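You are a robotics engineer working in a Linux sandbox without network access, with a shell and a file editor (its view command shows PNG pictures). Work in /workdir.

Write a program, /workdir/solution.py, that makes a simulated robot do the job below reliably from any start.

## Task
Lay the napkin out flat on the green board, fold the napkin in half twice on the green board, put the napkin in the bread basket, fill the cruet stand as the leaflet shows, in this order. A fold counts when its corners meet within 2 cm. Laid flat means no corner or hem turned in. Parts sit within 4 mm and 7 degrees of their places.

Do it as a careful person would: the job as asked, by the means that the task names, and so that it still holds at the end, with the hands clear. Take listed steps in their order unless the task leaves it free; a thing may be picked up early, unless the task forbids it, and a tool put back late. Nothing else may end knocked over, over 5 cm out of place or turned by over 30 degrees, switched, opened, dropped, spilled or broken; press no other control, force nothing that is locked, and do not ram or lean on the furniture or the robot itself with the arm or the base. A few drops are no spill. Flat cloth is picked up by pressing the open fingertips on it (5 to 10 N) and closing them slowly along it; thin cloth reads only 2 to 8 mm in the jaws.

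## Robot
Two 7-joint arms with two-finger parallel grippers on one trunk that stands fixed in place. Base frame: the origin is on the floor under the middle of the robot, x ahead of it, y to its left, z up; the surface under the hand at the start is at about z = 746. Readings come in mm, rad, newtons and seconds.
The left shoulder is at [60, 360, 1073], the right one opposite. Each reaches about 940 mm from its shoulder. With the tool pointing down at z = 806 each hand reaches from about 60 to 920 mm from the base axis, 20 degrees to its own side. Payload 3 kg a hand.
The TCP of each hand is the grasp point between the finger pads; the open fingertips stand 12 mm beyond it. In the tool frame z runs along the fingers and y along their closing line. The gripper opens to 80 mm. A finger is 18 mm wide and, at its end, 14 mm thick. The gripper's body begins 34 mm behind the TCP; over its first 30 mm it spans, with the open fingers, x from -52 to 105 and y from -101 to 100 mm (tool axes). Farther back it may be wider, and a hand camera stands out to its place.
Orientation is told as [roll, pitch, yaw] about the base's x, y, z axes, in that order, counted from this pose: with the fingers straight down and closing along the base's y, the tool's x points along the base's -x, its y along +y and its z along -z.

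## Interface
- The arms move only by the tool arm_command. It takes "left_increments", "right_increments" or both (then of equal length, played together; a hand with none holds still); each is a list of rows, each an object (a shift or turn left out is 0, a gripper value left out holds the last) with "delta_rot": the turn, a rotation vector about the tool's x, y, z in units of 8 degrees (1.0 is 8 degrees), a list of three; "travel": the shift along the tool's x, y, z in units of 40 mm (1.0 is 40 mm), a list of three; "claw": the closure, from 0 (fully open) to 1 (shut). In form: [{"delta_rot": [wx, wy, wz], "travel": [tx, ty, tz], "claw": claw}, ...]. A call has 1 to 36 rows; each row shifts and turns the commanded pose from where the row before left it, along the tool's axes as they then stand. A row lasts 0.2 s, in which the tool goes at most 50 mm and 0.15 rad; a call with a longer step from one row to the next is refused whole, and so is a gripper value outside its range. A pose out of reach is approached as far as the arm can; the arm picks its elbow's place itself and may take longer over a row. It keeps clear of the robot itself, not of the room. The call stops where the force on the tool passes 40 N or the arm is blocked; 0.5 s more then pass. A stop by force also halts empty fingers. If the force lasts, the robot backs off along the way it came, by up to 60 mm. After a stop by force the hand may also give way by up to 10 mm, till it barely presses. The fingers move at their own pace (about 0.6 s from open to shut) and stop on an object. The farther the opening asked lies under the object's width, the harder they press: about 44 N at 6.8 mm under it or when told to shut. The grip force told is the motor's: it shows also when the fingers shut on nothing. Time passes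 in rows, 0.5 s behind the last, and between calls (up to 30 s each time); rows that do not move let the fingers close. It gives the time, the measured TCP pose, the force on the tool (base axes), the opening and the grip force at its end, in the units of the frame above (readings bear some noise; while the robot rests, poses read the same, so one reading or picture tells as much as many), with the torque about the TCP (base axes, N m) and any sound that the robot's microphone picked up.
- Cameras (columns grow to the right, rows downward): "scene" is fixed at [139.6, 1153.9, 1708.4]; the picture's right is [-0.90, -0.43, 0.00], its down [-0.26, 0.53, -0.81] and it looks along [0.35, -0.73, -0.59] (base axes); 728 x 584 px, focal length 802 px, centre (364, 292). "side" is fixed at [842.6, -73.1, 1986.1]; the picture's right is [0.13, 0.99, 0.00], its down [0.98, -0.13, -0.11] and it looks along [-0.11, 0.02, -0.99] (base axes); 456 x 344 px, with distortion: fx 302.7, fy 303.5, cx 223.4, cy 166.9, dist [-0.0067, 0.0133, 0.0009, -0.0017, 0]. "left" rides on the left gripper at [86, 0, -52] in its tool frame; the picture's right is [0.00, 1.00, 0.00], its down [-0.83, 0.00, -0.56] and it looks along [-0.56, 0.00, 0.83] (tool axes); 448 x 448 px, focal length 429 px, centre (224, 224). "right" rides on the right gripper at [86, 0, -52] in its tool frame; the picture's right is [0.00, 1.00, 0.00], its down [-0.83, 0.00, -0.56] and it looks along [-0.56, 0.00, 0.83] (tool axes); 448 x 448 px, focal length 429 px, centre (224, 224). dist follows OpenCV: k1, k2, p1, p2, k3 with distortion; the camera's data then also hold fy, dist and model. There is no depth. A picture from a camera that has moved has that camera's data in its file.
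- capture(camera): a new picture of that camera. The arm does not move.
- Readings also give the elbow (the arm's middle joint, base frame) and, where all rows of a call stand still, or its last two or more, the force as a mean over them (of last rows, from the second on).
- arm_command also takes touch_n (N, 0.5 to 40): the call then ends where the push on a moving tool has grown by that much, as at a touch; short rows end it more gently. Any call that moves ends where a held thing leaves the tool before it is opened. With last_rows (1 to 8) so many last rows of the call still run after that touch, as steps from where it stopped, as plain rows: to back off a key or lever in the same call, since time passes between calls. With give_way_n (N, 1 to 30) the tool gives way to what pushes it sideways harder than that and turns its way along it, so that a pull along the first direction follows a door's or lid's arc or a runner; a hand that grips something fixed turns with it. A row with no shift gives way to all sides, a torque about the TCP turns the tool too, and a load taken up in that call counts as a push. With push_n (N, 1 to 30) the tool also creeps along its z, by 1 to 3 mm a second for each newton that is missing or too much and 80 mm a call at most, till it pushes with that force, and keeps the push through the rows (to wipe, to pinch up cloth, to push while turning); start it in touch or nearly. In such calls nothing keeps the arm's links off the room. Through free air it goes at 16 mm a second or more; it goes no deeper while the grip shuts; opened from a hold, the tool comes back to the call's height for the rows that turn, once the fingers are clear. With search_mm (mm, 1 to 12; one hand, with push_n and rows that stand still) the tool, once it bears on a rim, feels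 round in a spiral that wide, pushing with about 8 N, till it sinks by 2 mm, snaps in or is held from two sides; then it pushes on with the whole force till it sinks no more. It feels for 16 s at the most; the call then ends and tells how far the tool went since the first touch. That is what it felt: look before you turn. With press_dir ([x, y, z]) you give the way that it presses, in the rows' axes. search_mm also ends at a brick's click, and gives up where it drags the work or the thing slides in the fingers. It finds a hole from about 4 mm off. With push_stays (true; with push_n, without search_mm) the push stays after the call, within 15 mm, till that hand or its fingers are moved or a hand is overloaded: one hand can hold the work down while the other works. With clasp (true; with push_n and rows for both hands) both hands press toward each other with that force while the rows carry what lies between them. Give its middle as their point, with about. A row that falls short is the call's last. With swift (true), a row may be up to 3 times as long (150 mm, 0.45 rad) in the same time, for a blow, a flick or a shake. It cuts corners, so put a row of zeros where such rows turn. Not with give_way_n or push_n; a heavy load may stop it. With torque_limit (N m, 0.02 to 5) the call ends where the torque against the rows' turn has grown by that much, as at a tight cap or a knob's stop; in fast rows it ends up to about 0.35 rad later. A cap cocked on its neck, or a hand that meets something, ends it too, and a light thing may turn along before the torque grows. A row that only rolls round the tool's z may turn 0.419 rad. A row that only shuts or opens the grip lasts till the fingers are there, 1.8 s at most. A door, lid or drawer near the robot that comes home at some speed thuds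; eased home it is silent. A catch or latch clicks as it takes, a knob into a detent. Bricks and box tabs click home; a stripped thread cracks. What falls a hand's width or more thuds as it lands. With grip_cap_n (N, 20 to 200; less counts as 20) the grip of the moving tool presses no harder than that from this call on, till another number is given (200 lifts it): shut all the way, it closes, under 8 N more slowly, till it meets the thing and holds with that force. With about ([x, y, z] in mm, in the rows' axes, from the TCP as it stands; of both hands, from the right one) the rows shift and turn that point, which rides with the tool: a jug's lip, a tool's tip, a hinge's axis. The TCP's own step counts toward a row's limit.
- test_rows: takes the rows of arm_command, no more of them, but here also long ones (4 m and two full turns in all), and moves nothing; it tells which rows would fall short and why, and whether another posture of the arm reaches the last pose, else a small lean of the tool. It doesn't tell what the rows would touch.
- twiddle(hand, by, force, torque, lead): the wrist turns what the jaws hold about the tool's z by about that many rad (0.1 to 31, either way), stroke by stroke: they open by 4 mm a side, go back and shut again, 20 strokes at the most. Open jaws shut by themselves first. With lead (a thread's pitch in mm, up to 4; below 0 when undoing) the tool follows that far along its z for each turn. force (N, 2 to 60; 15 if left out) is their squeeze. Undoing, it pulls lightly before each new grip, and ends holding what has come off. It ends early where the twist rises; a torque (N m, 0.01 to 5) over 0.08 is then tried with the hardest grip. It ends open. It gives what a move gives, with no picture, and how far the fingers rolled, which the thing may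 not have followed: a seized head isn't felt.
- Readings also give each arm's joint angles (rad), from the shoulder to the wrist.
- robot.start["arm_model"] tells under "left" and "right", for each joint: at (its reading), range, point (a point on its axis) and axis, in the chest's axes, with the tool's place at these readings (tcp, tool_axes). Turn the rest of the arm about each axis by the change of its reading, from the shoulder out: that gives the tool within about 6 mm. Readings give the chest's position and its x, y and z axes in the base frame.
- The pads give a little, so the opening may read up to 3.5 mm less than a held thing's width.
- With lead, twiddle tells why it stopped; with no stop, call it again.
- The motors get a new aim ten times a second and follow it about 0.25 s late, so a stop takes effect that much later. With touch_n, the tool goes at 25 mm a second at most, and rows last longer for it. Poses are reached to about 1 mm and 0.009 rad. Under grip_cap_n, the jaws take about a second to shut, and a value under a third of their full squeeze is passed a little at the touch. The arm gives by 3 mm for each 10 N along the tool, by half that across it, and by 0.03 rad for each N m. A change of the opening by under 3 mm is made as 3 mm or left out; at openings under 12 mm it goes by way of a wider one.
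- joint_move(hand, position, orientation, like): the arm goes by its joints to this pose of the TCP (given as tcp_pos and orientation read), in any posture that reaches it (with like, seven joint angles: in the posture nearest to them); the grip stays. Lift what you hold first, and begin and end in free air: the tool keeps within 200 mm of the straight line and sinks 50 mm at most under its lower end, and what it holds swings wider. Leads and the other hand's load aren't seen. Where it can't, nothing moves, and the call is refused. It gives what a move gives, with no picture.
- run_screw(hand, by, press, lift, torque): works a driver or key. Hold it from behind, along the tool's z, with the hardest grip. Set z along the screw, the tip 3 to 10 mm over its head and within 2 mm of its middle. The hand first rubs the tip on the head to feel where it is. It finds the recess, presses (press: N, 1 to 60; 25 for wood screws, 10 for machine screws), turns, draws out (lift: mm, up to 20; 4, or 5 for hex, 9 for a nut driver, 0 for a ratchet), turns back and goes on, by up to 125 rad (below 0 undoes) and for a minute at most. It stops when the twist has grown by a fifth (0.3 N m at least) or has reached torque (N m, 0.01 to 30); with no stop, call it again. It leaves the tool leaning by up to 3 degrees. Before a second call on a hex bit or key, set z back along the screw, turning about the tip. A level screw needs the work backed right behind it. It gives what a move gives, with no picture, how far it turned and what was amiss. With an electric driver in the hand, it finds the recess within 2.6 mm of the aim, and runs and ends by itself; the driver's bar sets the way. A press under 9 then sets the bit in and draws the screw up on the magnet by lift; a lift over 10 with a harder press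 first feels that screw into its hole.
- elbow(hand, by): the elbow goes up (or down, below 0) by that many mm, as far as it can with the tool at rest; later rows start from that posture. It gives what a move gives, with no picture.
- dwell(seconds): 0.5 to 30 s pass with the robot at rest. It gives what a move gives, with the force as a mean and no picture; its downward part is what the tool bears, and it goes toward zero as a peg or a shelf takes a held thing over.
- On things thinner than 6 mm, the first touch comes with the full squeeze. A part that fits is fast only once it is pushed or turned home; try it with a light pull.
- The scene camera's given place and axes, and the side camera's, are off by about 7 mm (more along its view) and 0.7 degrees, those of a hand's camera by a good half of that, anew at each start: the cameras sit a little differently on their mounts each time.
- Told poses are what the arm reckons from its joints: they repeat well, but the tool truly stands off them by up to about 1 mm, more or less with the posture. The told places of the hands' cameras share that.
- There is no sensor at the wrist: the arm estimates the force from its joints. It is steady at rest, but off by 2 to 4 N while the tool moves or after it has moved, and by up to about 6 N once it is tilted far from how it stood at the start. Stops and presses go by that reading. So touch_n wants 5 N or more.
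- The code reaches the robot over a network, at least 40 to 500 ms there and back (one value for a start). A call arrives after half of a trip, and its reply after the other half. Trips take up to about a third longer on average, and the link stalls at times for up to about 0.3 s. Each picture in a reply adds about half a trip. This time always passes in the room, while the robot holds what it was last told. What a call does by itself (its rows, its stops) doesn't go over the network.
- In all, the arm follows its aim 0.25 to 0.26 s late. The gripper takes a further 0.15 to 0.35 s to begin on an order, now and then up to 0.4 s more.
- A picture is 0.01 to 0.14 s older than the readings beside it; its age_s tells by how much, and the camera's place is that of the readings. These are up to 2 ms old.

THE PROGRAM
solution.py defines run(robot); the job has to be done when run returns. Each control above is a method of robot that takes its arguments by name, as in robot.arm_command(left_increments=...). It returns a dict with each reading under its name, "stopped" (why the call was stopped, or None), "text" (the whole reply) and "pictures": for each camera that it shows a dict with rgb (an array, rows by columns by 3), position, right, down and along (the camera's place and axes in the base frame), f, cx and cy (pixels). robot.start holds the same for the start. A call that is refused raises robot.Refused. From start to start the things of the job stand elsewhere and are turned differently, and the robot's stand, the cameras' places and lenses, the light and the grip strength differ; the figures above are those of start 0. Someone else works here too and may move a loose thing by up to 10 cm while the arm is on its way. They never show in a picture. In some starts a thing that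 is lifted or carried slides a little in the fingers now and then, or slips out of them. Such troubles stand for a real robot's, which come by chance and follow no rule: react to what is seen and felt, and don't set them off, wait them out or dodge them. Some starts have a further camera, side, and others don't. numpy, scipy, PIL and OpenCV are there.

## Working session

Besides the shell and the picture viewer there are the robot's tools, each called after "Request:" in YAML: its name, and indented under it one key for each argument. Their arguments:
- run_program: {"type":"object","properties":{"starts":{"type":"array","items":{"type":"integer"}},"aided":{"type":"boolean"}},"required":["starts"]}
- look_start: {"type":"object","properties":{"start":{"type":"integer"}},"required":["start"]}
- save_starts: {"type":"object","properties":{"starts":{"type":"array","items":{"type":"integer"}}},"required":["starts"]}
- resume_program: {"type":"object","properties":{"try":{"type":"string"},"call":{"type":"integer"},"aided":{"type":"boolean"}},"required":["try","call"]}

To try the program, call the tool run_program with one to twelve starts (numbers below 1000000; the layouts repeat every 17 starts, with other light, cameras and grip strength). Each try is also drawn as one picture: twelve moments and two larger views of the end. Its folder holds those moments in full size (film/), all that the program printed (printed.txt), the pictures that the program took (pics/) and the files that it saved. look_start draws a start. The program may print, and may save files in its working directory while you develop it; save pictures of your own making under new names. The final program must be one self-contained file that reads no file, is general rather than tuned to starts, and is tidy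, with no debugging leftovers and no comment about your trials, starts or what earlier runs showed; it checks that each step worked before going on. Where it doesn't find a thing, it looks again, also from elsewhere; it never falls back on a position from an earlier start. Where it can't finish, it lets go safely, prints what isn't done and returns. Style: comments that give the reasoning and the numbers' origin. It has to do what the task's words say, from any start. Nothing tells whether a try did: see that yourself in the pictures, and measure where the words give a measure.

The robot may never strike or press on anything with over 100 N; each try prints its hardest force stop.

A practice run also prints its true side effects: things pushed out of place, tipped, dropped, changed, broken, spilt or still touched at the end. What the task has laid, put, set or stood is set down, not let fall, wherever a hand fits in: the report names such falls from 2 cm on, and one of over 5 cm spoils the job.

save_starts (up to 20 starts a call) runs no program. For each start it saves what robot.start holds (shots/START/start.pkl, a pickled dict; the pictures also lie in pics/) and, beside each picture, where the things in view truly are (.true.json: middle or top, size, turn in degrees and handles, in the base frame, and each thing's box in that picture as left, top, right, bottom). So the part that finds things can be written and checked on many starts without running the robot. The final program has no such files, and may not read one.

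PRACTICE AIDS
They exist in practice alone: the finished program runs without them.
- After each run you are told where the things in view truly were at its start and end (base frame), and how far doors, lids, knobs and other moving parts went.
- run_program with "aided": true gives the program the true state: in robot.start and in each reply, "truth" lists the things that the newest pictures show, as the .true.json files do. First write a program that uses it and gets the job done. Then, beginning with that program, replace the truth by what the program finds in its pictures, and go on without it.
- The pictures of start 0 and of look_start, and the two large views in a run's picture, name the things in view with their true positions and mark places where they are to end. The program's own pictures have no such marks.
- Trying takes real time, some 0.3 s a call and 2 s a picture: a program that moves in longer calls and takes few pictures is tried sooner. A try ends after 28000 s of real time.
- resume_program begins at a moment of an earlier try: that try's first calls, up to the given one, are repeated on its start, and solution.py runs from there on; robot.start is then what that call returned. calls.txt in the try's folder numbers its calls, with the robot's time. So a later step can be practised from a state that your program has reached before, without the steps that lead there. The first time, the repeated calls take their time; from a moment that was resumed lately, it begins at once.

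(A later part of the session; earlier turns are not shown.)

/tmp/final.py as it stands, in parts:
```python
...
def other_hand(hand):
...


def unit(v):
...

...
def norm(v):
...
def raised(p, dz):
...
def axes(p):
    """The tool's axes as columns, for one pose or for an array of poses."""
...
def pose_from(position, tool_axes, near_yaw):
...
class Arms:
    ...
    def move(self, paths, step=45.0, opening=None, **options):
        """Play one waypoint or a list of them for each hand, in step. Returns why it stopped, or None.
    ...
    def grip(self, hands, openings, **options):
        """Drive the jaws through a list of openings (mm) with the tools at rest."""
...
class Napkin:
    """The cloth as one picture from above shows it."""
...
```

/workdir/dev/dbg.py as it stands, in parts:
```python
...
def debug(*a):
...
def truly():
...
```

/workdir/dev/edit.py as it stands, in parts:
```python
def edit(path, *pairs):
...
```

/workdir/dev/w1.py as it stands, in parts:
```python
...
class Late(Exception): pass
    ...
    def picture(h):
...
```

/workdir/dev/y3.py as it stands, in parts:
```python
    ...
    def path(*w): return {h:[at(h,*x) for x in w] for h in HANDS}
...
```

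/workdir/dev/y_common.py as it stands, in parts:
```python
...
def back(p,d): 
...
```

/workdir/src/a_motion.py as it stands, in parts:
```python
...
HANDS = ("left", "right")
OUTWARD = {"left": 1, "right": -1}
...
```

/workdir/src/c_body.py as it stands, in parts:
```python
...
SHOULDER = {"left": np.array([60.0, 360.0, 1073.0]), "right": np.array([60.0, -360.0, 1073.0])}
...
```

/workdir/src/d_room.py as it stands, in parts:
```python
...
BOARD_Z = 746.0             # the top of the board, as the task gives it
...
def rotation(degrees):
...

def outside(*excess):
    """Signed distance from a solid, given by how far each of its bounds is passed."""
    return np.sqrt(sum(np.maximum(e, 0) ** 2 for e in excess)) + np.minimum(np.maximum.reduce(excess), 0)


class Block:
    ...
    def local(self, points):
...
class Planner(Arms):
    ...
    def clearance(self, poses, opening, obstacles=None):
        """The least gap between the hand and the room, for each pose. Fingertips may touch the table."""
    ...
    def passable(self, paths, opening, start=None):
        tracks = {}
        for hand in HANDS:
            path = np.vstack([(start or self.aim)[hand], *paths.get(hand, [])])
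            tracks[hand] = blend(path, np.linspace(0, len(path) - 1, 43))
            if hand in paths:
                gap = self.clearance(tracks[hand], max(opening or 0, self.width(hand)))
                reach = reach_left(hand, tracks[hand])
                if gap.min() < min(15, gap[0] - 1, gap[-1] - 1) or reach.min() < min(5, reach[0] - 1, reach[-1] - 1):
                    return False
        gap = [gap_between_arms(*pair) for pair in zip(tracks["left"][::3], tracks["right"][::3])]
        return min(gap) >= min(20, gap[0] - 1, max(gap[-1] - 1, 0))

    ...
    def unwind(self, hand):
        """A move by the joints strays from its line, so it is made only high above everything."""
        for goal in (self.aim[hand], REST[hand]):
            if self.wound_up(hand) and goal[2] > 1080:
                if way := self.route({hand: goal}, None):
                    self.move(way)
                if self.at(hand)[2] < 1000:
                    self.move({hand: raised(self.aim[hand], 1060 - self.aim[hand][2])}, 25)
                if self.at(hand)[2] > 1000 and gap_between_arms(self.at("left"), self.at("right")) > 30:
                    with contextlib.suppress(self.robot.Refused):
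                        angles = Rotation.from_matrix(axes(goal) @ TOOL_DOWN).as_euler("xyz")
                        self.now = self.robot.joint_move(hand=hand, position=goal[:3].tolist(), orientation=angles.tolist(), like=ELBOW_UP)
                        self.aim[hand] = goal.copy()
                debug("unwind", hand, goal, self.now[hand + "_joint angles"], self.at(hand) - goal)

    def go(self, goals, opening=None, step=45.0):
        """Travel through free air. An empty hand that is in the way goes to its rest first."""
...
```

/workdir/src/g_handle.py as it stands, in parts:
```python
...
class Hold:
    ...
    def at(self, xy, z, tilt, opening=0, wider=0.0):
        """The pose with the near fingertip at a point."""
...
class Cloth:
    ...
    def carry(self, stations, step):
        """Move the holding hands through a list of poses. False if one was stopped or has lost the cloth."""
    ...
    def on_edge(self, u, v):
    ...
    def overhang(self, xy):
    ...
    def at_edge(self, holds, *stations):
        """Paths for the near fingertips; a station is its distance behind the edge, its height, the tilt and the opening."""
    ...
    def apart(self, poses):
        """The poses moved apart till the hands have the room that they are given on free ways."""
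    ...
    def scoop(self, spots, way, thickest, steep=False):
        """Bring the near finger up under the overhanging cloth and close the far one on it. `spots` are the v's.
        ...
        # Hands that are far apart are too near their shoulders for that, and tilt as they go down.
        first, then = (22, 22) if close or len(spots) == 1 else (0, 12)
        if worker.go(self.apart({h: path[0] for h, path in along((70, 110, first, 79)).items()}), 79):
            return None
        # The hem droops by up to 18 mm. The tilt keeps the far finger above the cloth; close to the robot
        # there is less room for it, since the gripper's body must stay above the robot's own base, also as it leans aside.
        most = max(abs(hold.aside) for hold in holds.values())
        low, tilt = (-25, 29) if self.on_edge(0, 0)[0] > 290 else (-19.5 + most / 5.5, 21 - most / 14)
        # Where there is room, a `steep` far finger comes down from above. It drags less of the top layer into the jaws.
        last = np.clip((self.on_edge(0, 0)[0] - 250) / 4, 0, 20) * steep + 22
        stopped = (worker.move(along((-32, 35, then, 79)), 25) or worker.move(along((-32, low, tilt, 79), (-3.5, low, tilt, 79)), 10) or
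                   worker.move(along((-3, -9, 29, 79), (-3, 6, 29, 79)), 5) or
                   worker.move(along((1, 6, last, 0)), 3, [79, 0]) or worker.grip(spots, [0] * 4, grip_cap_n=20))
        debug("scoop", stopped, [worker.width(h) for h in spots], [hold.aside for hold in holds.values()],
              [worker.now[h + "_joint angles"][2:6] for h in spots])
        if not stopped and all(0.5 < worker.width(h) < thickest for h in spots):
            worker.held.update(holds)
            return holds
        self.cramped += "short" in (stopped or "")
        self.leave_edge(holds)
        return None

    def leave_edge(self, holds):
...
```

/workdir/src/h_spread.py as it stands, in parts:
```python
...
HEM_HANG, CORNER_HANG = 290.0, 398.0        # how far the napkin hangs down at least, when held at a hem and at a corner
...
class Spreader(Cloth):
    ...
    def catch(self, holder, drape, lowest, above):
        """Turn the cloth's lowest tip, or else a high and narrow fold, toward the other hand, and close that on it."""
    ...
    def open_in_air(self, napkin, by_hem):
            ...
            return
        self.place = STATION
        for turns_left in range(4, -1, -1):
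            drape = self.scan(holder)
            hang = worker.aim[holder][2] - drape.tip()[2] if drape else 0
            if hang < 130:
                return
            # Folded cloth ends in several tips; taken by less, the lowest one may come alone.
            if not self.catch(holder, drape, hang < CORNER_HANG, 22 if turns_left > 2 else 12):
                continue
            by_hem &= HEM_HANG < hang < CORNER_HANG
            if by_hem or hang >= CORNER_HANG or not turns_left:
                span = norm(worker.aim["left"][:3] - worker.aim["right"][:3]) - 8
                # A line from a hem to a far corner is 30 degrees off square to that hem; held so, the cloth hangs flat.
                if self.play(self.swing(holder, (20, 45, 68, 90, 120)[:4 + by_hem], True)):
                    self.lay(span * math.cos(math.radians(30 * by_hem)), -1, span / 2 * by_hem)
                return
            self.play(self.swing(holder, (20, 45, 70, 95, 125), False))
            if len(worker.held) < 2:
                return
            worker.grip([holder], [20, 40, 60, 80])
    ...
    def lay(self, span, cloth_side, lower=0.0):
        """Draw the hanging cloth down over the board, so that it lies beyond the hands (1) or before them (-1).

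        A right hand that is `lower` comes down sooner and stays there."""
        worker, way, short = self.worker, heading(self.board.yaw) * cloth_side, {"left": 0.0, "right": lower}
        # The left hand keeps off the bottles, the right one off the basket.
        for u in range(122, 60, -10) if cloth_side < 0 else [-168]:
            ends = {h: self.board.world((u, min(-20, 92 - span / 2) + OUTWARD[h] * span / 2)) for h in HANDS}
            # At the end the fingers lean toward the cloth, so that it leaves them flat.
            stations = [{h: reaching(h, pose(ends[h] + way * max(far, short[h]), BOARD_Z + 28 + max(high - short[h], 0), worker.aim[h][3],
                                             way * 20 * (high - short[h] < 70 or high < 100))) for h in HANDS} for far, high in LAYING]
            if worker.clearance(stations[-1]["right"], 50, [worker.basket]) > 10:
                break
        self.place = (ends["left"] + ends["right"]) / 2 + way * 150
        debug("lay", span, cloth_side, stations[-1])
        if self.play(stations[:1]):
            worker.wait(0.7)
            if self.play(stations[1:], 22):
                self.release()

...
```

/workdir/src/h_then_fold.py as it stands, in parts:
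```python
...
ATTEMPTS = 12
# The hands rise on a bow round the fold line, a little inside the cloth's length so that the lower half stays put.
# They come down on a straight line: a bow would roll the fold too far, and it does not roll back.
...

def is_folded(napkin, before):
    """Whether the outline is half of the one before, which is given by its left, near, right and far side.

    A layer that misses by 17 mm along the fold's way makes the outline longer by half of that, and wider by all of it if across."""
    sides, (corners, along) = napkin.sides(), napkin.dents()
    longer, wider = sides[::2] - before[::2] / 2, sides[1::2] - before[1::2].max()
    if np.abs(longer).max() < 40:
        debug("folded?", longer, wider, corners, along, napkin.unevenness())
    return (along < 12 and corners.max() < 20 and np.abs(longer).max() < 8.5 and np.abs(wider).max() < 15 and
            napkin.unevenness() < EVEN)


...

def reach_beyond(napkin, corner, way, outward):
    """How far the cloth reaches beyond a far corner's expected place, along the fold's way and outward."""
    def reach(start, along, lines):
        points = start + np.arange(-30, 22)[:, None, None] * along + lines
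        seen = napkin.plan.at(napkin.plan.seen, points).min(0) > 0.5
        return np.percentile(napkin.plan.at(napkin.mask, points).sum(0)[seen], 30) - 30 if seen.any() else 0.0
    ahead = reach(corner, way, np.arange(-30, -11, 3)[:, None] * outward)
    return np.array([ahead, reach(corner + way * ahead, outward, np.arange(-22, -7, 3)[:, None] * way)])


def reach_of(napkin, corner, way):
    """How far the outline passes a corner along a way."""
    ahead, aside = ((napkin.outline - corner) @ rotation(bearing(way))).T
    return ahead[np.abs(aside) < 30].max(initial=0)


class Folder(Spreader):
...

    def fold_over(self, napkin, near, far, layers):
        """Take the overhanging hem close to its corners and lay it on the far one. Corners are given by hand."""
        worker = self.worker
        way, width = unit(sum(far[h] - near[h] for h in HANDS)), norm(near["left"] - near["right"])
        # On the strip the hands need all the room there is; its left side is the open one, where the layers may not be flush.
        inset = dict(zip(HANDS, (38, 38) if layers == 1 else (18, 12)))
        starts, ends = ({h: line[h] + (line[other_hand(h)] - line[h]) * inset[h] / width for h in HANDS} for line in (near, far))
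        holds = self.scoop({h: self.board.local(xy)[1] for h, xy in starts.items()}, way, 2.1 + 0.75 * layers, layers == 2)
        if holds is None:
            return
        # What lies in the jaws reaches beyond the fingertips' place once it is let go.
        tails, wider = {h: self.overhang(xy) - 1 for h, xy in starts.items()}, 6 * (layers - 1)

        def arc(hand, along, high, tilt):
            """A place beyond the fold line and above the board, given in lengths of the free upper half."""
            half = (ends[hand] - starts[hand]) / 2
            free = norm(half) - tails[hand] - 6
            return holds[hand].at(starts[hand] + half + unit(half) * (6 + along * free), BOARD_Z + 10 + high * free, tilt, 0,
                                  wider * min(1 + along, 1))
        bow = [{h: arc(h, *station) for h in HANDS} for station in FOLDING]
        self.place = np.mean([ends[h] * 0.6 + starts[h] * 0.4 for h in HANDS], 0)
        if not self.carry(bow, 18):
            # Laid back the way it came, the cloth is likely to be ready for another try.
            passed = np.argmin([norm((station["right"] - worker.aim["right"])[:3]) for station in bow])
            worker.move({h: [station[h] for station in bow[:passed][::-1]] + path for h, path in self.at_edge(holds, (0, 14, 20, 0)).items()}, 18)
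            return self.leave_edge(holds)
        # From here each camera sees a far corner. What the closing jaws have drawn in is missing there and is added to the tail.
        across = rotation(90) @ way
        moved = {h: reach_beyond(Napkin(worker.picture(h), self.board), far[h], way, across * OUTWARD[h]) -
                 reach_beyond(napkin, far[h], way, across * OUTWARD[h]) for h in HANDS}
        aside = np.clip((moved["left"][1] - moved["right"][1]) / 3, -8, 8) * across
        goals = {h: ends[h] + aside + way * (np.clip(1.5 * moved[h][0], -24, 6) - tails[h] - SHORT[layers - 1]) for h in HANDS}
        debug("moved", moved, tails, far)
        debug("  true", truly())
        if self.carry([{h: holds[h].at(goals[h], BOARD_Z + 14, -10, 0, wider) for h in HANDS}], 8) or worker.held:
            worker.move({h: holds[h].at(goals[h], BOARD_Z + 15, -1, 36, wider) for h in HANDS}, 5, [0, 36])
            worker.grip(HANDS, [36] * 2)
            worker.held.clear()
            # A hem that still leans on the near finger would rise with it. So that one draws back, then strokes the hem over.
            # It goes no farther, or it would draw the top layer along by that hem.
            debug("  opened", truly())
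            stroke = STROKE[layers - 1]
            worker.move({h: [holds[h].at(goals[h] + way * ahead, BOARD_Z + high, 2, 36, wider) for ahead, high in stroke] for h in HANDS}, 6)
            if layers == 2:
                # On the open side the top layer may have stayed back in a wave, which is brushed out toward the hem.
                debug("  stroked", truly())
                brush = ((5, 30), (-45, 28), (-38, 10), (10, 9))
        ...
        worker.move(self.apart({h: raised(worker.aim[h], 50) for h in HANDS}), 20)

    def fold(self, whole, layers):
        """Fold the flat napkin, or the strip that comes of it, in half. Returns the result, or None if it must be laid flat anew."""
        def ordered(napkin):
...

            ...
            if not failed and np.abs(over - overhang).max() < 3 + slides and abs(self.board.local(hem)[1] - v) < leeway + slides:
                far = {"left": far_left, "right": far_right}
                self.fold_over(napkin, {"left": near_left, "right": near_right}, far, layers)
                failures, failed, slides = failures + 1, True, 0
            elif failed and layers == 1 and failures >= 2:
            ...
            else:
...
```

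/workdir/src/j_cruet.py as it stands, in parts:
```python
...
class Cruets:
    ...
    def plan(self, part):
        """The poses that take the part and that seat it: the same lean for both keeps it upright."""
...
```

```bash
cd /workdir; grep -v "^   true\|^  true\|^slide\|^  width" runs/103_start109/debug.txt | cut -c1-210 | head -90; grep -l "no clear way" runs/10[0-3]_*/debug.txt; grep -h -B2 "play no clear way" runs/10[0-3]_*/debug.txt | cut -c1-420
```

```text
MOUNTS {left:[-1.45 4.5 -1.14 0.12 0.10 -0.00] right:[-0.28 0.35 4.1 0.02 -0.10 -0.08]} [694 -9.1] 0.10
basket [914 -360] 28.2 [123 123]
edge -243 [0.90 -1.00 -0.30] stopped in row 10 (right hand): the force on the tool changed by as much as was asked; the commanded pose now lies on the row's line, as far along as the tool got
  snap 1 #43 0.33 [[641 -347 741] [701 -369 772] [670 -507 741] [503 -347 741]] 798
t 106 area 0.30 
hem None 0 0
pinch [565 -476 754 77 0.00 0.00] [20.0] 11.9
catch True hang 320 yaw 30 -90 0 [585 79 1014] 62
catch True hang 357 yaw 110 -90 3 [498 -18.9 990] 56
lay 287 -1 {left:[816 83 774 -90 5.4 -9.3] right:[650 -204 774 90 -20.0 -0.03]}
  snap 2 #114 0.51 [[796 109 763] [604 82 747] [531 -205 747] [562 -52 747]] 769
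t 239 area 0.51 
hem None 0 0
pinch [732 59 760 -68 2.55 1.59] [22.1] 0.00
play None {'right'} {right:[734 58 805 -68 0.61 3.6]}
  snap 3 #123 0.53 [[821 112 763] [615 96 747] [535 -180 747] [569 -36 747]] 769
t 271 area 0.53 
hem None 0 0
pinch [645 -89 760 0.00 0.00 0.00] [71] 2.40
catch True hang 293 yaw -30 -70 3 [561 9.8 1002] 52
catch True hang 365 yaw 30 90 -36 [596 -25.6 982] 49
unwind left [360 500 1090 0.00 0.00 0.00] [-0.43 -0.71 -0.00 2.67 -0.00 1.18 -0.43] [0.40 -0.20 0.00 0.00 0.00 0.00]
catch True hang 389 yaw 40 -90 -3 [602 29.9 948] 23.0
catch True hang 389 yaw 40 90 9 [597 20.1 948] 44
catch True hang 377 yaw 60 -90 -12 [614 32 960] 33
lay 364 -1 {left:[756 83 774 -90 -11.6 -3.4] right:[756 -281 774 90 -20.0 -0.03]}
  !! 279 row 26 (right hand): the force on the tool passed its limit at 40 N  [] sw [-9 -16]
play stopped in row 26 (right hand): the force on the tool passed set() {left:[750 82 776 -90 -12.6 -2.98] right:[752 -280 778 90 -19.3 -0.16]}
  snap 4 #287 0.54 [[459 -86 743] [701 136 748] [556 -120 747] [682 -222 741]] 806
t 575 area 0.55 
hem [324 [668 119] [478 -60]] 0 0
  snap 5 #296 0.56 [[546 -201 755] [560 130 750] [640 -158 747] [812 -136 751]] 793
t 598 area 0.58 
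hem [334 [551 100] [540 -170]] 0 0.75
scoop None [0.00 1.60] [0.00 6.0] [[-0.66 2.54 -0.43 -0.22] [-0.47 2.42 -2.04 0.05]]
  snap 6 #314 0.57 [[438 -219 741] [461 112 742] [531 -171 747] [709 -138 750]] 793
t 639 area 0.57 
hem None 1 1.75
pinch [604 -194 760 92 0.00 0.00] [21.9] 2.20
catch True hang 327 yaw 90 -90 3 [546 71 1014] 80
lay 264 -1 {left:[816 83 774 -90 5.4 -9.3] right:[663 -182 774 90 -20.0 -0.03]}
  snap 7 #357 0.35 [[581 -95 748] [850 90 761] [821 108 749] [565 -94 759]] 784
t 729 area 0.36 
hem None 0 0
pinch [672 -20.5 760 -54 0.00 0.00] [21.2] 2.20
catch True hang 234 yaw 30 -90 6 [534 31 1018] 63
catch True hang 341 yaw -130 90 -21 [529 16.1 1006] 89
unwind left [360 500 1090 0.00 0.00 0.00] [-0.43 -0.71 -0.00 2.67 -0.00 1.18 -0.43] [0.70 0.10 -0.10 0.00 -0.11 -0.11]
catch False hang 408 yaw -40 -90 0 [574 34 1036] 100
lay 283 -1 {left:[816 83 774 -90 5.4 -9.3] right:[816 -200 774 90 -2.39 3.7]}
  snap 8 #461 0.31 [[761 -7.0 751] [676 103 747] [666 -75 746] [602 -52 775]] 810
t 946 area 0.31 
hem None 0 0
pinch [683 -26.9 760 90 0.00 0.00] [72] 14.0
catch True hang 253 yaw 180 -90 -9 [563 33 1006] 40
catch True hang 393 yaw -10.0 90 0 [611 22.7 954] 64
catch False hang 401 yaw -40 -70 -3 [538 41 1088] 91
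lay 233 -1 {left:[816 83 774 -90 5.4 -9.3] right:[816 -150 774 90 0.23 5.6]}
  snap 9 #564 0.72 [[800 80 755] [699 127 747] [520 -100 748] [802 -170 757]] 796
  snap 10 #566 0.72 [[800 80 755] [699 127 747] [520 -100 748] [802 -170 757]] 796
t 1146 area 0.74 
hem [255 [611 103] [532 -71]] 0 0
scoop None [1.60 1.90] [-4.0 -4.0] [[-0.67 2.55 -0.54 -0.31] [-0.56 2.62 -0.32 -0.36]]
lay 188 -1 {left:[816 65 774 -90 5.2 -9.8] right:[816 -123 774 91 2.90 7.1]}
play no clear way [{left:[451 64 1109 -90 -0.00 -0.00] right:[451 -124 1109 91 -0.00 -0.00]} {left:[466 65 1084 -90 -0.00 -0.00] right:[466 -124 1084 91 -0.00 -0.00]} {left:[521 65 1047 -90 -0.00 -0.00] right:[
GIVEUP Late()
runs/103_start106/debug.txt
runs/103_start109/debug.txt
runs/103_start110/debug.txt
catch True hang 373 yaw -40 -70 3 [581 39 974] 40
  width 1.90
play no clear way [{left:[576 60 1013 -73 23.5 -79] right:[576 -54 1325 -18.3 0.00 0.00]} {left:[569 87 1090 -78 17.7 -80] right:[569 -149 1325 8.8 0.00 0.00]} {left:[563 111 1200 -81 12.4 -81] right:[563 -197 1325 34 0.00 0.00]} {left:[558 134 1325 -85 4.5 -51] right:[558 -198 1325 58 0.00 0.00]} {left:[550 166 1325 -90 0.00 -0.00] right:[550 -122 1159 90 0.00 0.00]}]
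--
scoop None [1.60 1.90] [-4.0 -4.0] [[-0.67 2.55 -0.54 -0.31] [-0.56 2.62 -0.32 -0.36]]
lay 188 -1 {left:[816 65 774 -90 5.2 -9.8] right:[816 -123 774 91 2.90 7.1]}
play no clear way [{left:[451 64 1109 -90 -0.00 -0.00] right:[451 -124 1109 91 -0.00 -0.00]} {left:[466 65 1084 -90 -0.00 -0.00] right:[466 -124 1084 91 -0.00 -0.00]} {left:[521 65 1047 -90 -0.00 -0.00] right:[521 -123 1047 91 -0.00 -0.00]} {left:[721 65 847 -90 -17.3 -1.26] right:[721 -123 847 91 -20.0 -0.03]} {left:[784 65 786 -90 -3.3 -6.8] right:[784 -123 786 91 -8.6 3.7]} {left:[816 65 774 -90 5.2 -9.8] right:[8
--
catch True hang 148 yaw 180 -90 36 [493 -3.1 1054] 104
  width 2.20
play no clear way [{left:[502 -2.63 1122 -90 0.00 -82] right:[502 -42 1231 180 0.00 0.00]} {left:[513 -2.01 1206 -90 0.00 -82] right:[513 -84 1289 180 0.00 0.00]} {left:[525 -1.38 1285 -90 0.00 -82] right:[525 -111 1325 180 0.00 0.00]} {left:[536 -0.75 1325 -90 0.00 -82] right:[536 -117 1315 180 0.00 0.00]} {left:[550 0.00 1325 -90 0.00 -82] right:[550 -95 1258 180 0.00 0.00]}]
```

```bash
cd /workdir; cp -r src src_bak_105; cat dev/edit.py | head -30; cat > /tmp/e1.py <<'EOF'
import sys; sys.path.insert(0,'dev')
from edit import edit
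edit('src/h_then_fold.py',
('# The hands rise on a bow','\n\ndef is_folded','''# The way of the hands in a fold, as lengths of the free upper half beyond the fold line and above the board, and their tilt.
# They rise on a bow, a little inside the cloth's length so that the lower half stays put. They come down on a line at
# 45 degrees, which lays the cloth as fast as it is lowered. A bow would roll the fold too far, and it does not roll back.
RISING = ((-0.97, 0.26, 22), (-0.79, 0.56, 22), (-0.48, 0.82, 22), (-0.08, 0.9, 22))
SINKING = ((0.2, 0.7, 14), (0.45, 0.47, 8), (0.65, 0.28, 8))
'''),
('def reach_beyond','def reach_of','''def reach_beyond(napkin, corner, way, outward):
    """How far the cloth reaches beyond a far corner's expected place, along the fold's way and outward; 0 where it is not seen."""
    def reach(start, along, lines):
        points = start + np.arange(-36, 22)[:, None, None] * along + lines
        cloth, seen = (napkin.plan.at(image, points) > 0.5 for image in (napkin.mask, napkin.plan.seen))
        ends = [end - 36 for end, shown in zip(cloth.sum(0), seen.T) if end and shown[:end + 3].all()]
        return np.median(ends) if ends else 0.0
    ahead = reach(corner, way, np.arange(-54, -11, 3)[:, None] * outward)
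    return np.array([ahead, reach(corner + way * ahead, outward, np.arange(-28, -7, 3)[:, None] * way)])


'''),
('    def fold_over','    def fold(self','''    def fold_over(self, napkin, near, far, layers):
        """Take the overhanging hem close to its corners and lay it on the far one. Corners are given by hand.

        Returns where the far corners lay when the hem came down on them."""
        worker = self.worker
        way, width = unit(sum(far[h] - near[h] for h in HANDS)), norm(near["left"] - near["right"])
        # On the strip the hands need all the room there is; its left side is the open one, where the layers may not be flush.
        inset = dict(zip(HANDS, (38, 38) if layers == 1 else (18, 12)))
        starts, ends = ({h: line[h] + (line[other_hand(h)] - line[h]) * inset[h] / width for h in HANDS} for line in (near, far))
        holds = self.scoop({h: self.board.local(xy)[1] for h, xy in starts.items()}, way, 2.1 + 0.75 * layers, layers == 2)
        if holds is None:
            return far
        # What lies in the jaws reaches beyond the fingertips' place once it is let go.
        tails, wider = {h: self.overhang(xy) - 1 for h, xy in starts.items()}, 6 * (layers - 1)

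        def arc(hand, along, high, tilt, shift=0.0):
            half = (ends[hand] - starts[hand]) / 2
            free = norm(half) - tails[hand] - 6
            return holds[hand].at(starts[hand] + half + unit(half) * (6 + along * free) + shift, BOARD_Z + 10 + high * free, tilt, 0,
                                  wider * min(1 + along, 1))
        bow = [{h: arc(h, *station) for h in HANDS} for station in RISING]
        self.place = np.mean([ends[h] * 0.6 + starts[h] * 0.4 for h in HANDS], 0)
        if not self.carry(bow, 18):
            # Laid back the way it came, the cloth is likely to be ready for another try.
            passed = np.argmin([norm((station["right"] - worker.aim["right"])[:3]) for station in bow])
            worker.move({h: [station[h] for station in bow[:passed][::-1]] + path for h, path in self.at_edge(holds, (0, 14, 20, 0)).items()}, 18)
            self.leave_edge(holds)
            return far
        # From here each camera sees a far corner. What the closing jaws have drawn in is missing there, and most of it
        # is added to the tail. The aim must be right before the layers meet, since they hardly slide on each other.
        across = rotation(90) @ way
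        moved = {h: np.clip(reach_beyond(Napkin(worker.picture(h), self.board), far[h], way, across * OUTWARD[h]) -
                            reach_beyond(napkin, far[h], way, across * OUTWARD[h]), -16, 3) for h in HANDS}
        aside = (moved["left"][1] - moved["right"][1]) / 3 * across
        shifts = {h: aside + way * 1.8 * moved[h][0] for h in HANDS}
        # Cloth does not bend sharply where it meets the lower half, which leaves it some length to spare.
        line = [{h: arc(h, *station, shifts[h] + way * AHEAD[layers - 1] * part) for h in HANDS} for station, part in zip(SINKING, (0.6, 1, 1))]
        goals = {h: ends[h] + shifts[h] - way * (tails[h] + 3 * layers) for h in HANDS}
        debug("moved", moved, tails, far)
        debug("  true", truly())
        if self.carry(line, 14) and self.carry([{h: holds[h].at(goals[h], BOARD_Z + 14, -10, 0, wider) for h in HANDS}], 8) or worker.held:
            worker.move({h: holds[h].at(goals[h], BOARD_Z + 15, -1, 36, wider) for h in HANDS}, 5, [0, 36])
            worker.grip(HANDS, [36] * 2)
            worker.held.clear()
            # A hem that still leans on the near finger would rise with it. So that one draws back, then strokes the hem over.
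            # It goes no farther, or it would draw the top layer along by that hem.
            debug("  opened", truly())
            stroke = ((-12, 16), (-12, 26), (9, 11 + 3 * layers))
            worker.move({h: [holds[h].at(goals[h] + way * ahead, BOARD_Z + high, 2, 36, wider) for ahead, high in stroke] for h in HANDS}, 6)
        worker.move(self.apart({h: raised(worker.aim[h], 50) for h in HANDS}), 20)
        return {h: far[h] + way * moved[h][0] for h in HANDS}

'''),
('''                far = {"left": far_left, "right": far_right}
                self.fold_over(napkin, {"left": near_left, "right": near_right}, far, layers)
''','''                far = self.fold_over(napkin, {"left": near_left, "right": near_right}, {"left": far_left, "right": far_right}, layers)
'''),
('SINKING = ((0.2, 0.7, 14), (0.45, 0.47, 8), (0.65, 0.28, 8))\n','SINKING = ((0.2, 0.7, 14), (0.45, 0.47, 8), (0.65, 0.28, 8))\nAHEAD = (12, 9)\n'),
)
edit('src/g_handle.py',
('''        # Where there is room, a `steep` far finger''','''        debug("scoop", stopped''','''        stopped = (worker.move(along((-32, 35, then, 79)), 25) or worker.move(along((-32, low, tilt, 79), (-3.5, low, tilt, 79)), 10) or
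                   worker.move(along((-3, -9, 29, 79), (-3, 6, 29, 79)), 5))
        # Where there is room, and the wrists can bend back that far, a `steep` far finger comes down from above.
        # It drags less of the top layer into the jaws.
        bend = min(math.degrees(worker.now[h + "_joint angles"][5]) for h in spots)
        last = 22 + steep * np.clip(min((self.on_edge(0, 0)[0] - 250) / 4, bend + 35), 0, 20)
        stopped = stopped or worker.move(along((1, 6, last, 0)), 3, [79, 0]) or worker.grip(spots, [0] * 4, grip_cap_n=20)
'''))
edit('src/h_spread.py',
('''            if not self.catch(holder, drape, hang < CORNER_HANG, 22 if turns_left > 2 else 12):
                continue
            by_hem &= HEM_HANG < hang < CORNER_HANG
            if by_hem or hang >= CORNER_HANG or not turns_left:
''','''            # Creased cloth hangs shorter, so less is asked for each time.
            by_corner = hang >= CORNER_HANG - 8 * (4 - turns_left)
            if not self.catch(holder, drape, not by_corner, 22 if turns_left > 2 else 12):
                continue
            by_hem &= hang > HEM_HANG and not by_corner
            if by_hem or by_corner or not turns_left:
'''),
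('for u in range(122, 60, -10) if','for u in range(122, 0, -10) if'),
('''            if worker.clearance(stations[-1]["right"], 50, [worker.basket]) > 10:
                break
''','''            if worker.clearance(np.array([station["right"] for station in stations]), 50, [worker.basket]).min() > 10:
                break
        else:
            return
'''))
edit('src/d_room.py',
('return min(gap) >= min(20, gap[0] - 1,','return min(gap) >= min(10 if self.held else 20, gap[0] - 1,'),
('''                    self.move({hand: raised(self.aim[hand], 1060 - self.aim[hand][2])}, 25)
''','''                    self.move({hand: raised(self.aim[hand], 1060 - self.aim[hand][2])}, 25)
                # A wrist at its end stop bars even that; then the arm is swung up as a whole.
                if self.at(hand)[2] < 1000 and self.passable({hand: [swung_up(hand, self.aim[hand], 1060)]}, None):
                    self.move({hand: [swung_up(hand, self.aim[hand], z) for z in np.linspace(self.aim[hand][2], 1060, 5)[1:]]}, 25)
'''),
('''def outside(*excess):''','''def swung_up(hand, p, z):
    """The pose turned about the shoulder till it is at a height."""
    arm = p[:3] - SHOULDER[hand]
    angle = math.asin((z - SHOULDER[hand][2]) / norm(arm)) - math.asin(arm[2] / norm(arm))
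    turn = Rotation.from_rotvec(unit(np.cross(arm, (0, 0, 1))) * angle)
    return pose_from(SHOULDER[hand] + turn.apply(arm), turn.as_matrix() @ axes(p), p[3])


def outside(*excess):'''))
EOF
python /tmp/e1.py; sed -n 1,25p src/h_then_fold.py; cat dev/dbg.py; grep -n "unwind\|!!" runs/103_start104/debug.txt | cut -c1-200 | head -20
```

```text
def edit(path, *pairs):
    s=open(path).read()
    for p in pairs:
        if len(p)==2:
            assert s.count(p[0])==1,(path,p[0][:60],s.count(p[0])); s=s.replace(*p)
        else:
            a=s.index(p[0]); b=s.index(p[1],a) if p[1] else len(s); s=s[:a]+p[2]+s[b:]
    open(path,'w').write(s)


# ----------------------------------------------------------------------------- folding and serving

EVEN = 0.9              # the checks of one wavy layer stretch by up to 0.6, those under a flap's edge by 3 and more
ATTEMPTS = 12
# The way of the hands in a fold, as lengths of the free upper half beyond the fold line and above the board, and their tilt.
# They rise on a bow, a little inside the cloth's length so that the lower half stays put. They come down on a line at
# 45 degrees, which lays the cloth as fast as it is lowered. A bow would roll the fold too far, and it does not roll back.
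RISING = ((-0.97, 0.26, 22), (-0.79, 0.56, 22), (-0.48, 0.82, 22), (-0.08, 0.9, 22))
SINKING = ((0.2, 0.7, 14), (0.45, 0.47, 8), (0.65, 0.28, 8))
AHEAD = (12, 9)


def is_folded(napkin, before):
    """Whether the outline is half of the one before, which is given by its left, near, right and far side.

    A layer that misses by 17 mm along the fold's way makes the outline longer by half of that, and wider by all of it if across."""
    sides, (corners, along) = napkin.sides(), napkin.dents()
    longer, wider = sides[::2] - before[::2] / 2, sides[1::2] - before[1::2].max()
    if np.abs(longer).max() < 40:
        debug("folded?", longer, wider, corners, along, napkin.unevenness())
    return (along < 12 and corners.max() < 20 and np.abs(longer).max() < 8.5 and np.abs(wider).max() < 15 and
            napkin.unevenness() < EVEN)


import pickle, time, os
def nap(r,tag=''):
    for t in r.get('truth',[]):
        if t['name']=='napkin':
            print('   NAP',tag,np.array(t['own_corners']).astype(int).tolist(),t['lies_open'],t['top_z']); return np.array(t['own_corners'])
def truth(r,name):
    return next((t for t in r.get('truth',[]) if t['name']==name),None)
class Logged:
    def __init__(s,robot,verbose=True):
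        s.r=robot; s.start=robot.start; s.Refused=robot.Refused; s.v=verbose; s.n=0; ARMM.extend([robot.start['arm_model']] if 'arm_model' in robot.start else [])
    def __getattr__(s,name):
        f=getattr(s.r,name)
        def call(**k):
            r=f(**k); s.n+=1; s.last=r
            if name=='arm_command' and s.v:
                hs=[h for h in HANDS if h+'_increments' in k]
                print('  #%d t=%.0f'%(s.n,r['time']),*['%s %s F%s w%.1f'%(h[0],r[h+'_tcp_pos'],r[h+'_ft_force'],r[h+'_grip_width']) for h in hs],{a:b for a,b in k.items() if 'incr' not in a} or '',(r['stopped'] or '')[:110])
            if name=='arm_command' and (r['stopped'] and 'as much as was asked' not in r['stopped'] or 'short' in r['text'] or 'reach' in r['text']):
                debug('  !!',s.n,(r['stopped'] or '').replace('(the readings are from after the stop)','').split(';')[0][11:],[l[:5]+l[l.find('(row'):][:60] for l in r['text'].split('\n') if 'out of reach' in l],'sw',[swivel(r,h) for h in HANDS])
            return r
        return call

def _fmt(x):
    if isinstance(x,dict): return '{'+' '.join('%s:%s'%(k,_fmt(v)) for k,v in x.items())+'}'
    if isinstance(x,(np.ndarray,list,tuple)): return '['+' '.join(_fmt(v) for v in x)+']'
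    if isinstance(x,(float,np.floating)): return ('%.2f'%x if abs(x)<3 else '%.1f'%x if abs(x)<30 else '%.0f'%x)
    return str(x)
LOG=[]
def debug(*a):
    line=' '.join(_fmt(x) for x in a); LOG.append(line)
    with open('debug.txt','a') as f: f.write(line+'\n')
OFFSET=np.zeros(2)
SNAP=[0]; ROBOT=[]
def snap(N,C=None):
    im=np.clip(N.plan.rgb*1.1,0,255).astype(np.uint8).copy(); o=N.plan.origin; I=lambda p:tuple(np.round(p-o).astype(int).tolist())
    if C is None: SNAP[0]+=1
    m=(360,360)
    if N.area:
        cv2.polylines(im,[(N.outline-o).round().astype(np.int32)],True,(0,255,255),1)
        m=np.clip(((N.outline.min(0)+N.outline.max(0))/2-o).astype(int),240,480)
    t=ROBOT and truth(ROBOT[0].last,'napkin')
    if t:
        for k in t['own_corners']: cv2.circle(im,I(N.plan.view.locate(N.plan.view.project(k),747)),5,(0,60,255),2)
        if C is None: debug('  snap',SNAP[0],'#%d'%ROBOT[0].n,t['lies_open'],np.array(t['own_corners']),t['top_z'])
    cv2.imwrite('n%02d.png'%SNAP[0],im[m[1]-240:m[1]+240,m[0]-240:m[0]+240,::-1])

def wrist_of(r,h):
    M=ARMM[0][h]; q=np.array(r[h+'_joint angles'])-M['at']; p=np.array(M['point'][5],float)
    for j in (3,2,1,0): o=np.array(M['point'][j]); p=o+Rotation.from_rotvec(np.array(M['axis'][j])*q[j]).apply(p-o)
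    return p+[0,0,1073.]
ARMM=[]
def swivel(r,h):
    if not ARMM: return 0
    a=unit(wrist_of(r,h)-SHOULDER[h]); e=np.array(r[h+'_elbow'])-SHOULDER[h]; side=unit(np.cross([0,0,1.],a)); up=np.cross(a,side)
    return round(math.degrees(math.atan2(e@side*OUTWARD[h],e@up)))
def truly():
    t=truth(ROBOT[0].capture(camera='scene'),'napkin'); return np.array(t['own_corners']) if t else None
def peek(): ROBOT[0].capture(camera='scene')
25:unwind right [513 -95 1205 180 34 0.12] [1.08 -0.41 -0.41 2.27 -0.70 0.86 -2.12] [-0.20 0.50 0.40 0.08 0.23 -0.05]
44:  !! 159  [left (row 12: joint 5, 6, 7 at its end (1 is at the shoulder); sh] sw [-15 -1]
45:  !! 161  [left (row 1: joint 5, 6 at its end (1 is at the shoulder); short ] sw [-13 -1]
46:  !! 162  [left (row 1: joint 5, 6 at its end (1 is at the shoulder); short ] sw [-13 -1]
47:unwind left [360 500 1090 0.00 0.00 0.00] [1.03 0.52 -0.48 1.85 -2.87 -0.57 2.00] [128 -445 -198 -90 15.1 -4.7]
48:  !! 163  [left (row 3: joint 5, 6, 7 at its end (1 is at the shoulder); sho] sw [-11 -1]
49:  !! 164  [left (row 1: joint 5, 6, 7 at its end (1 is at the shoulder); sho] sw [-11 -1]
50:  !! 165  [left (row 1: joint 5, 6, 7 at its end (1 is at the shoulder); sho] sw [-11 -1]
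51:unwind left [360 500 1090 0.00 0.00 0.00] [1.10 0.30 -0.69 2.10 -2.84 -0.57 2.09] [101 -358 -160 -73 13.7 -5.1]
52:  !! 166  [left (row 1: joint 6, 7 at its end (1 is at the shoulder); short ] sw [-11 -1]
56:  !! 170  [left (row 1: joint 6, 7 at its end (1 is at the shoulder); short ] sw [-11 -1]
57:  !! 171  [left (row 1: joint 6, 7 at its end (1 is at the shoulder); short ] sw [-11 -1]
58:unwind left [360 500 1090 0.00 0.00 0.00] [1.19 0.25 -0.83 2.16 -2.81 -0.58 2.09] [94 -335 -149 -69 13.5 -5.0]
59:  !! 172  [left (row 3: joint 6, 7 at its end (1 is at the shoulder); short ] sw [-15 3]
60:  !! 173  [left (row 1: joint 6, 7 at its end (1 is at the shoulder); short ] sw [-14 3]
61:  !! 174  [left (row 1: joint 6, 7 at its end (1 is at the shoulder); short ] sw [-15 3]
62:unwind left [360 500 1090 0.00 0.00 0.00] [1.52 0.26 -1.24 2.27 -2.66 -0.57 2.09] [80 -308 -147 -57 14.0 -4.7]
63:  !! 175  [left (row 1: joint 6, 7 at its end (1 is at the shoulder); short ] sw [-16 3]
65:  !! 177  [left (row 1: joint 6, 7 at its end (1 is at the shoulder); short ] sw [-16 3]
67:  !! 183  [left (row 1: joint 6, 7 at its end (1 is at the shoulder); short ] sw [-16 -7]
```

```bash
cd /workdir; cat > dev/k10.py <<'EOF'
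import glob,re,sys,numpy as np
def cs(x):
    return np.array(re.findall(r'-?[\d.]+',x[x.index('[['):]),float)[:12].reshape(4,3)
for d in sorted(sum([glob.glob('runs/%s_*'%r) for r in sys.argv[1:]],[])):
    L=open(d+'/debug.txt').read().split('\n')
    for i,l in enumerate(L):
        if l.startswith('  stroked'):
            try:
                o=cs(L[i-1]); s=cs(l); f=cs(next(x for x in L[i:] if x.startswith('  snap'))); b=cs(next(x for x in L[i::-1] if x.startswith('  snap')))
            except Exception: continue
            near=np.argsort(b[:,0])[:2]; far=np.argsort(b[:,0])[2:]
            print(d[5:],*[[(int(c[k,0]-c[far,0].mean()),int(c[k,2]-746)) for k in near] for c in (o,s,f)])
EOF
python dev/k10.py 101 102 103
```

```text
102_start100 [(4, 2), (-6, 3)] [(4, 2), (-6, 3)] [(4, 2), (-6, 3)]
102_start91 [(16, 3), (-1, 6)] [(16, 3), (-1, 6)] [(16, 3), (7, 3)]
103_start102 [(-15, 28), (-25, 8)] [(0, 5), (-23, 3)] [(0, 1), (-19, 5)]
103_start105 [(-3, 43), (-53, 43)] [(-2, 46), (-36, 43)] [(15, 12), (-78, 5)]
103_start105 [(1, 44), (-9, 40)] [(-1, 42), (-6, 39)] [(19, 2), (-8, 15)]
103_start106 [(-79, 21), (14, 45)] [(-79, 21), (16, 41)] [(-79, 21), (25, 8)]
103_start108 [(-28, 43), (-9, 44)] [(-13, 18), (-7, 40)] [(-80, 5), (15, 2)]
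103_start110 [(-35, 51), (-43, 45)] [(-13, 50), (-32, 47)] [(-51, 16), (-69, 5)]
103_start110 [(17, 35), (6, 45)] [(23, 27), (8, 44)] [(32, 2), (35, 1)]
103_start111 [(2, 3), (-3, 6)] [(2, 3), (-3, 6)] [(2, 3), (-3, 4)]
103_start112 [(-8, 25), (-26, 11)] [(-1, 15), (-16, 8)] [(2, 9), (-4, 7)]
103_start113 [(-7, 5), (1, 3)] [(-7, 5), (1, 3)] [(-7, 5), (1, 3)]
```

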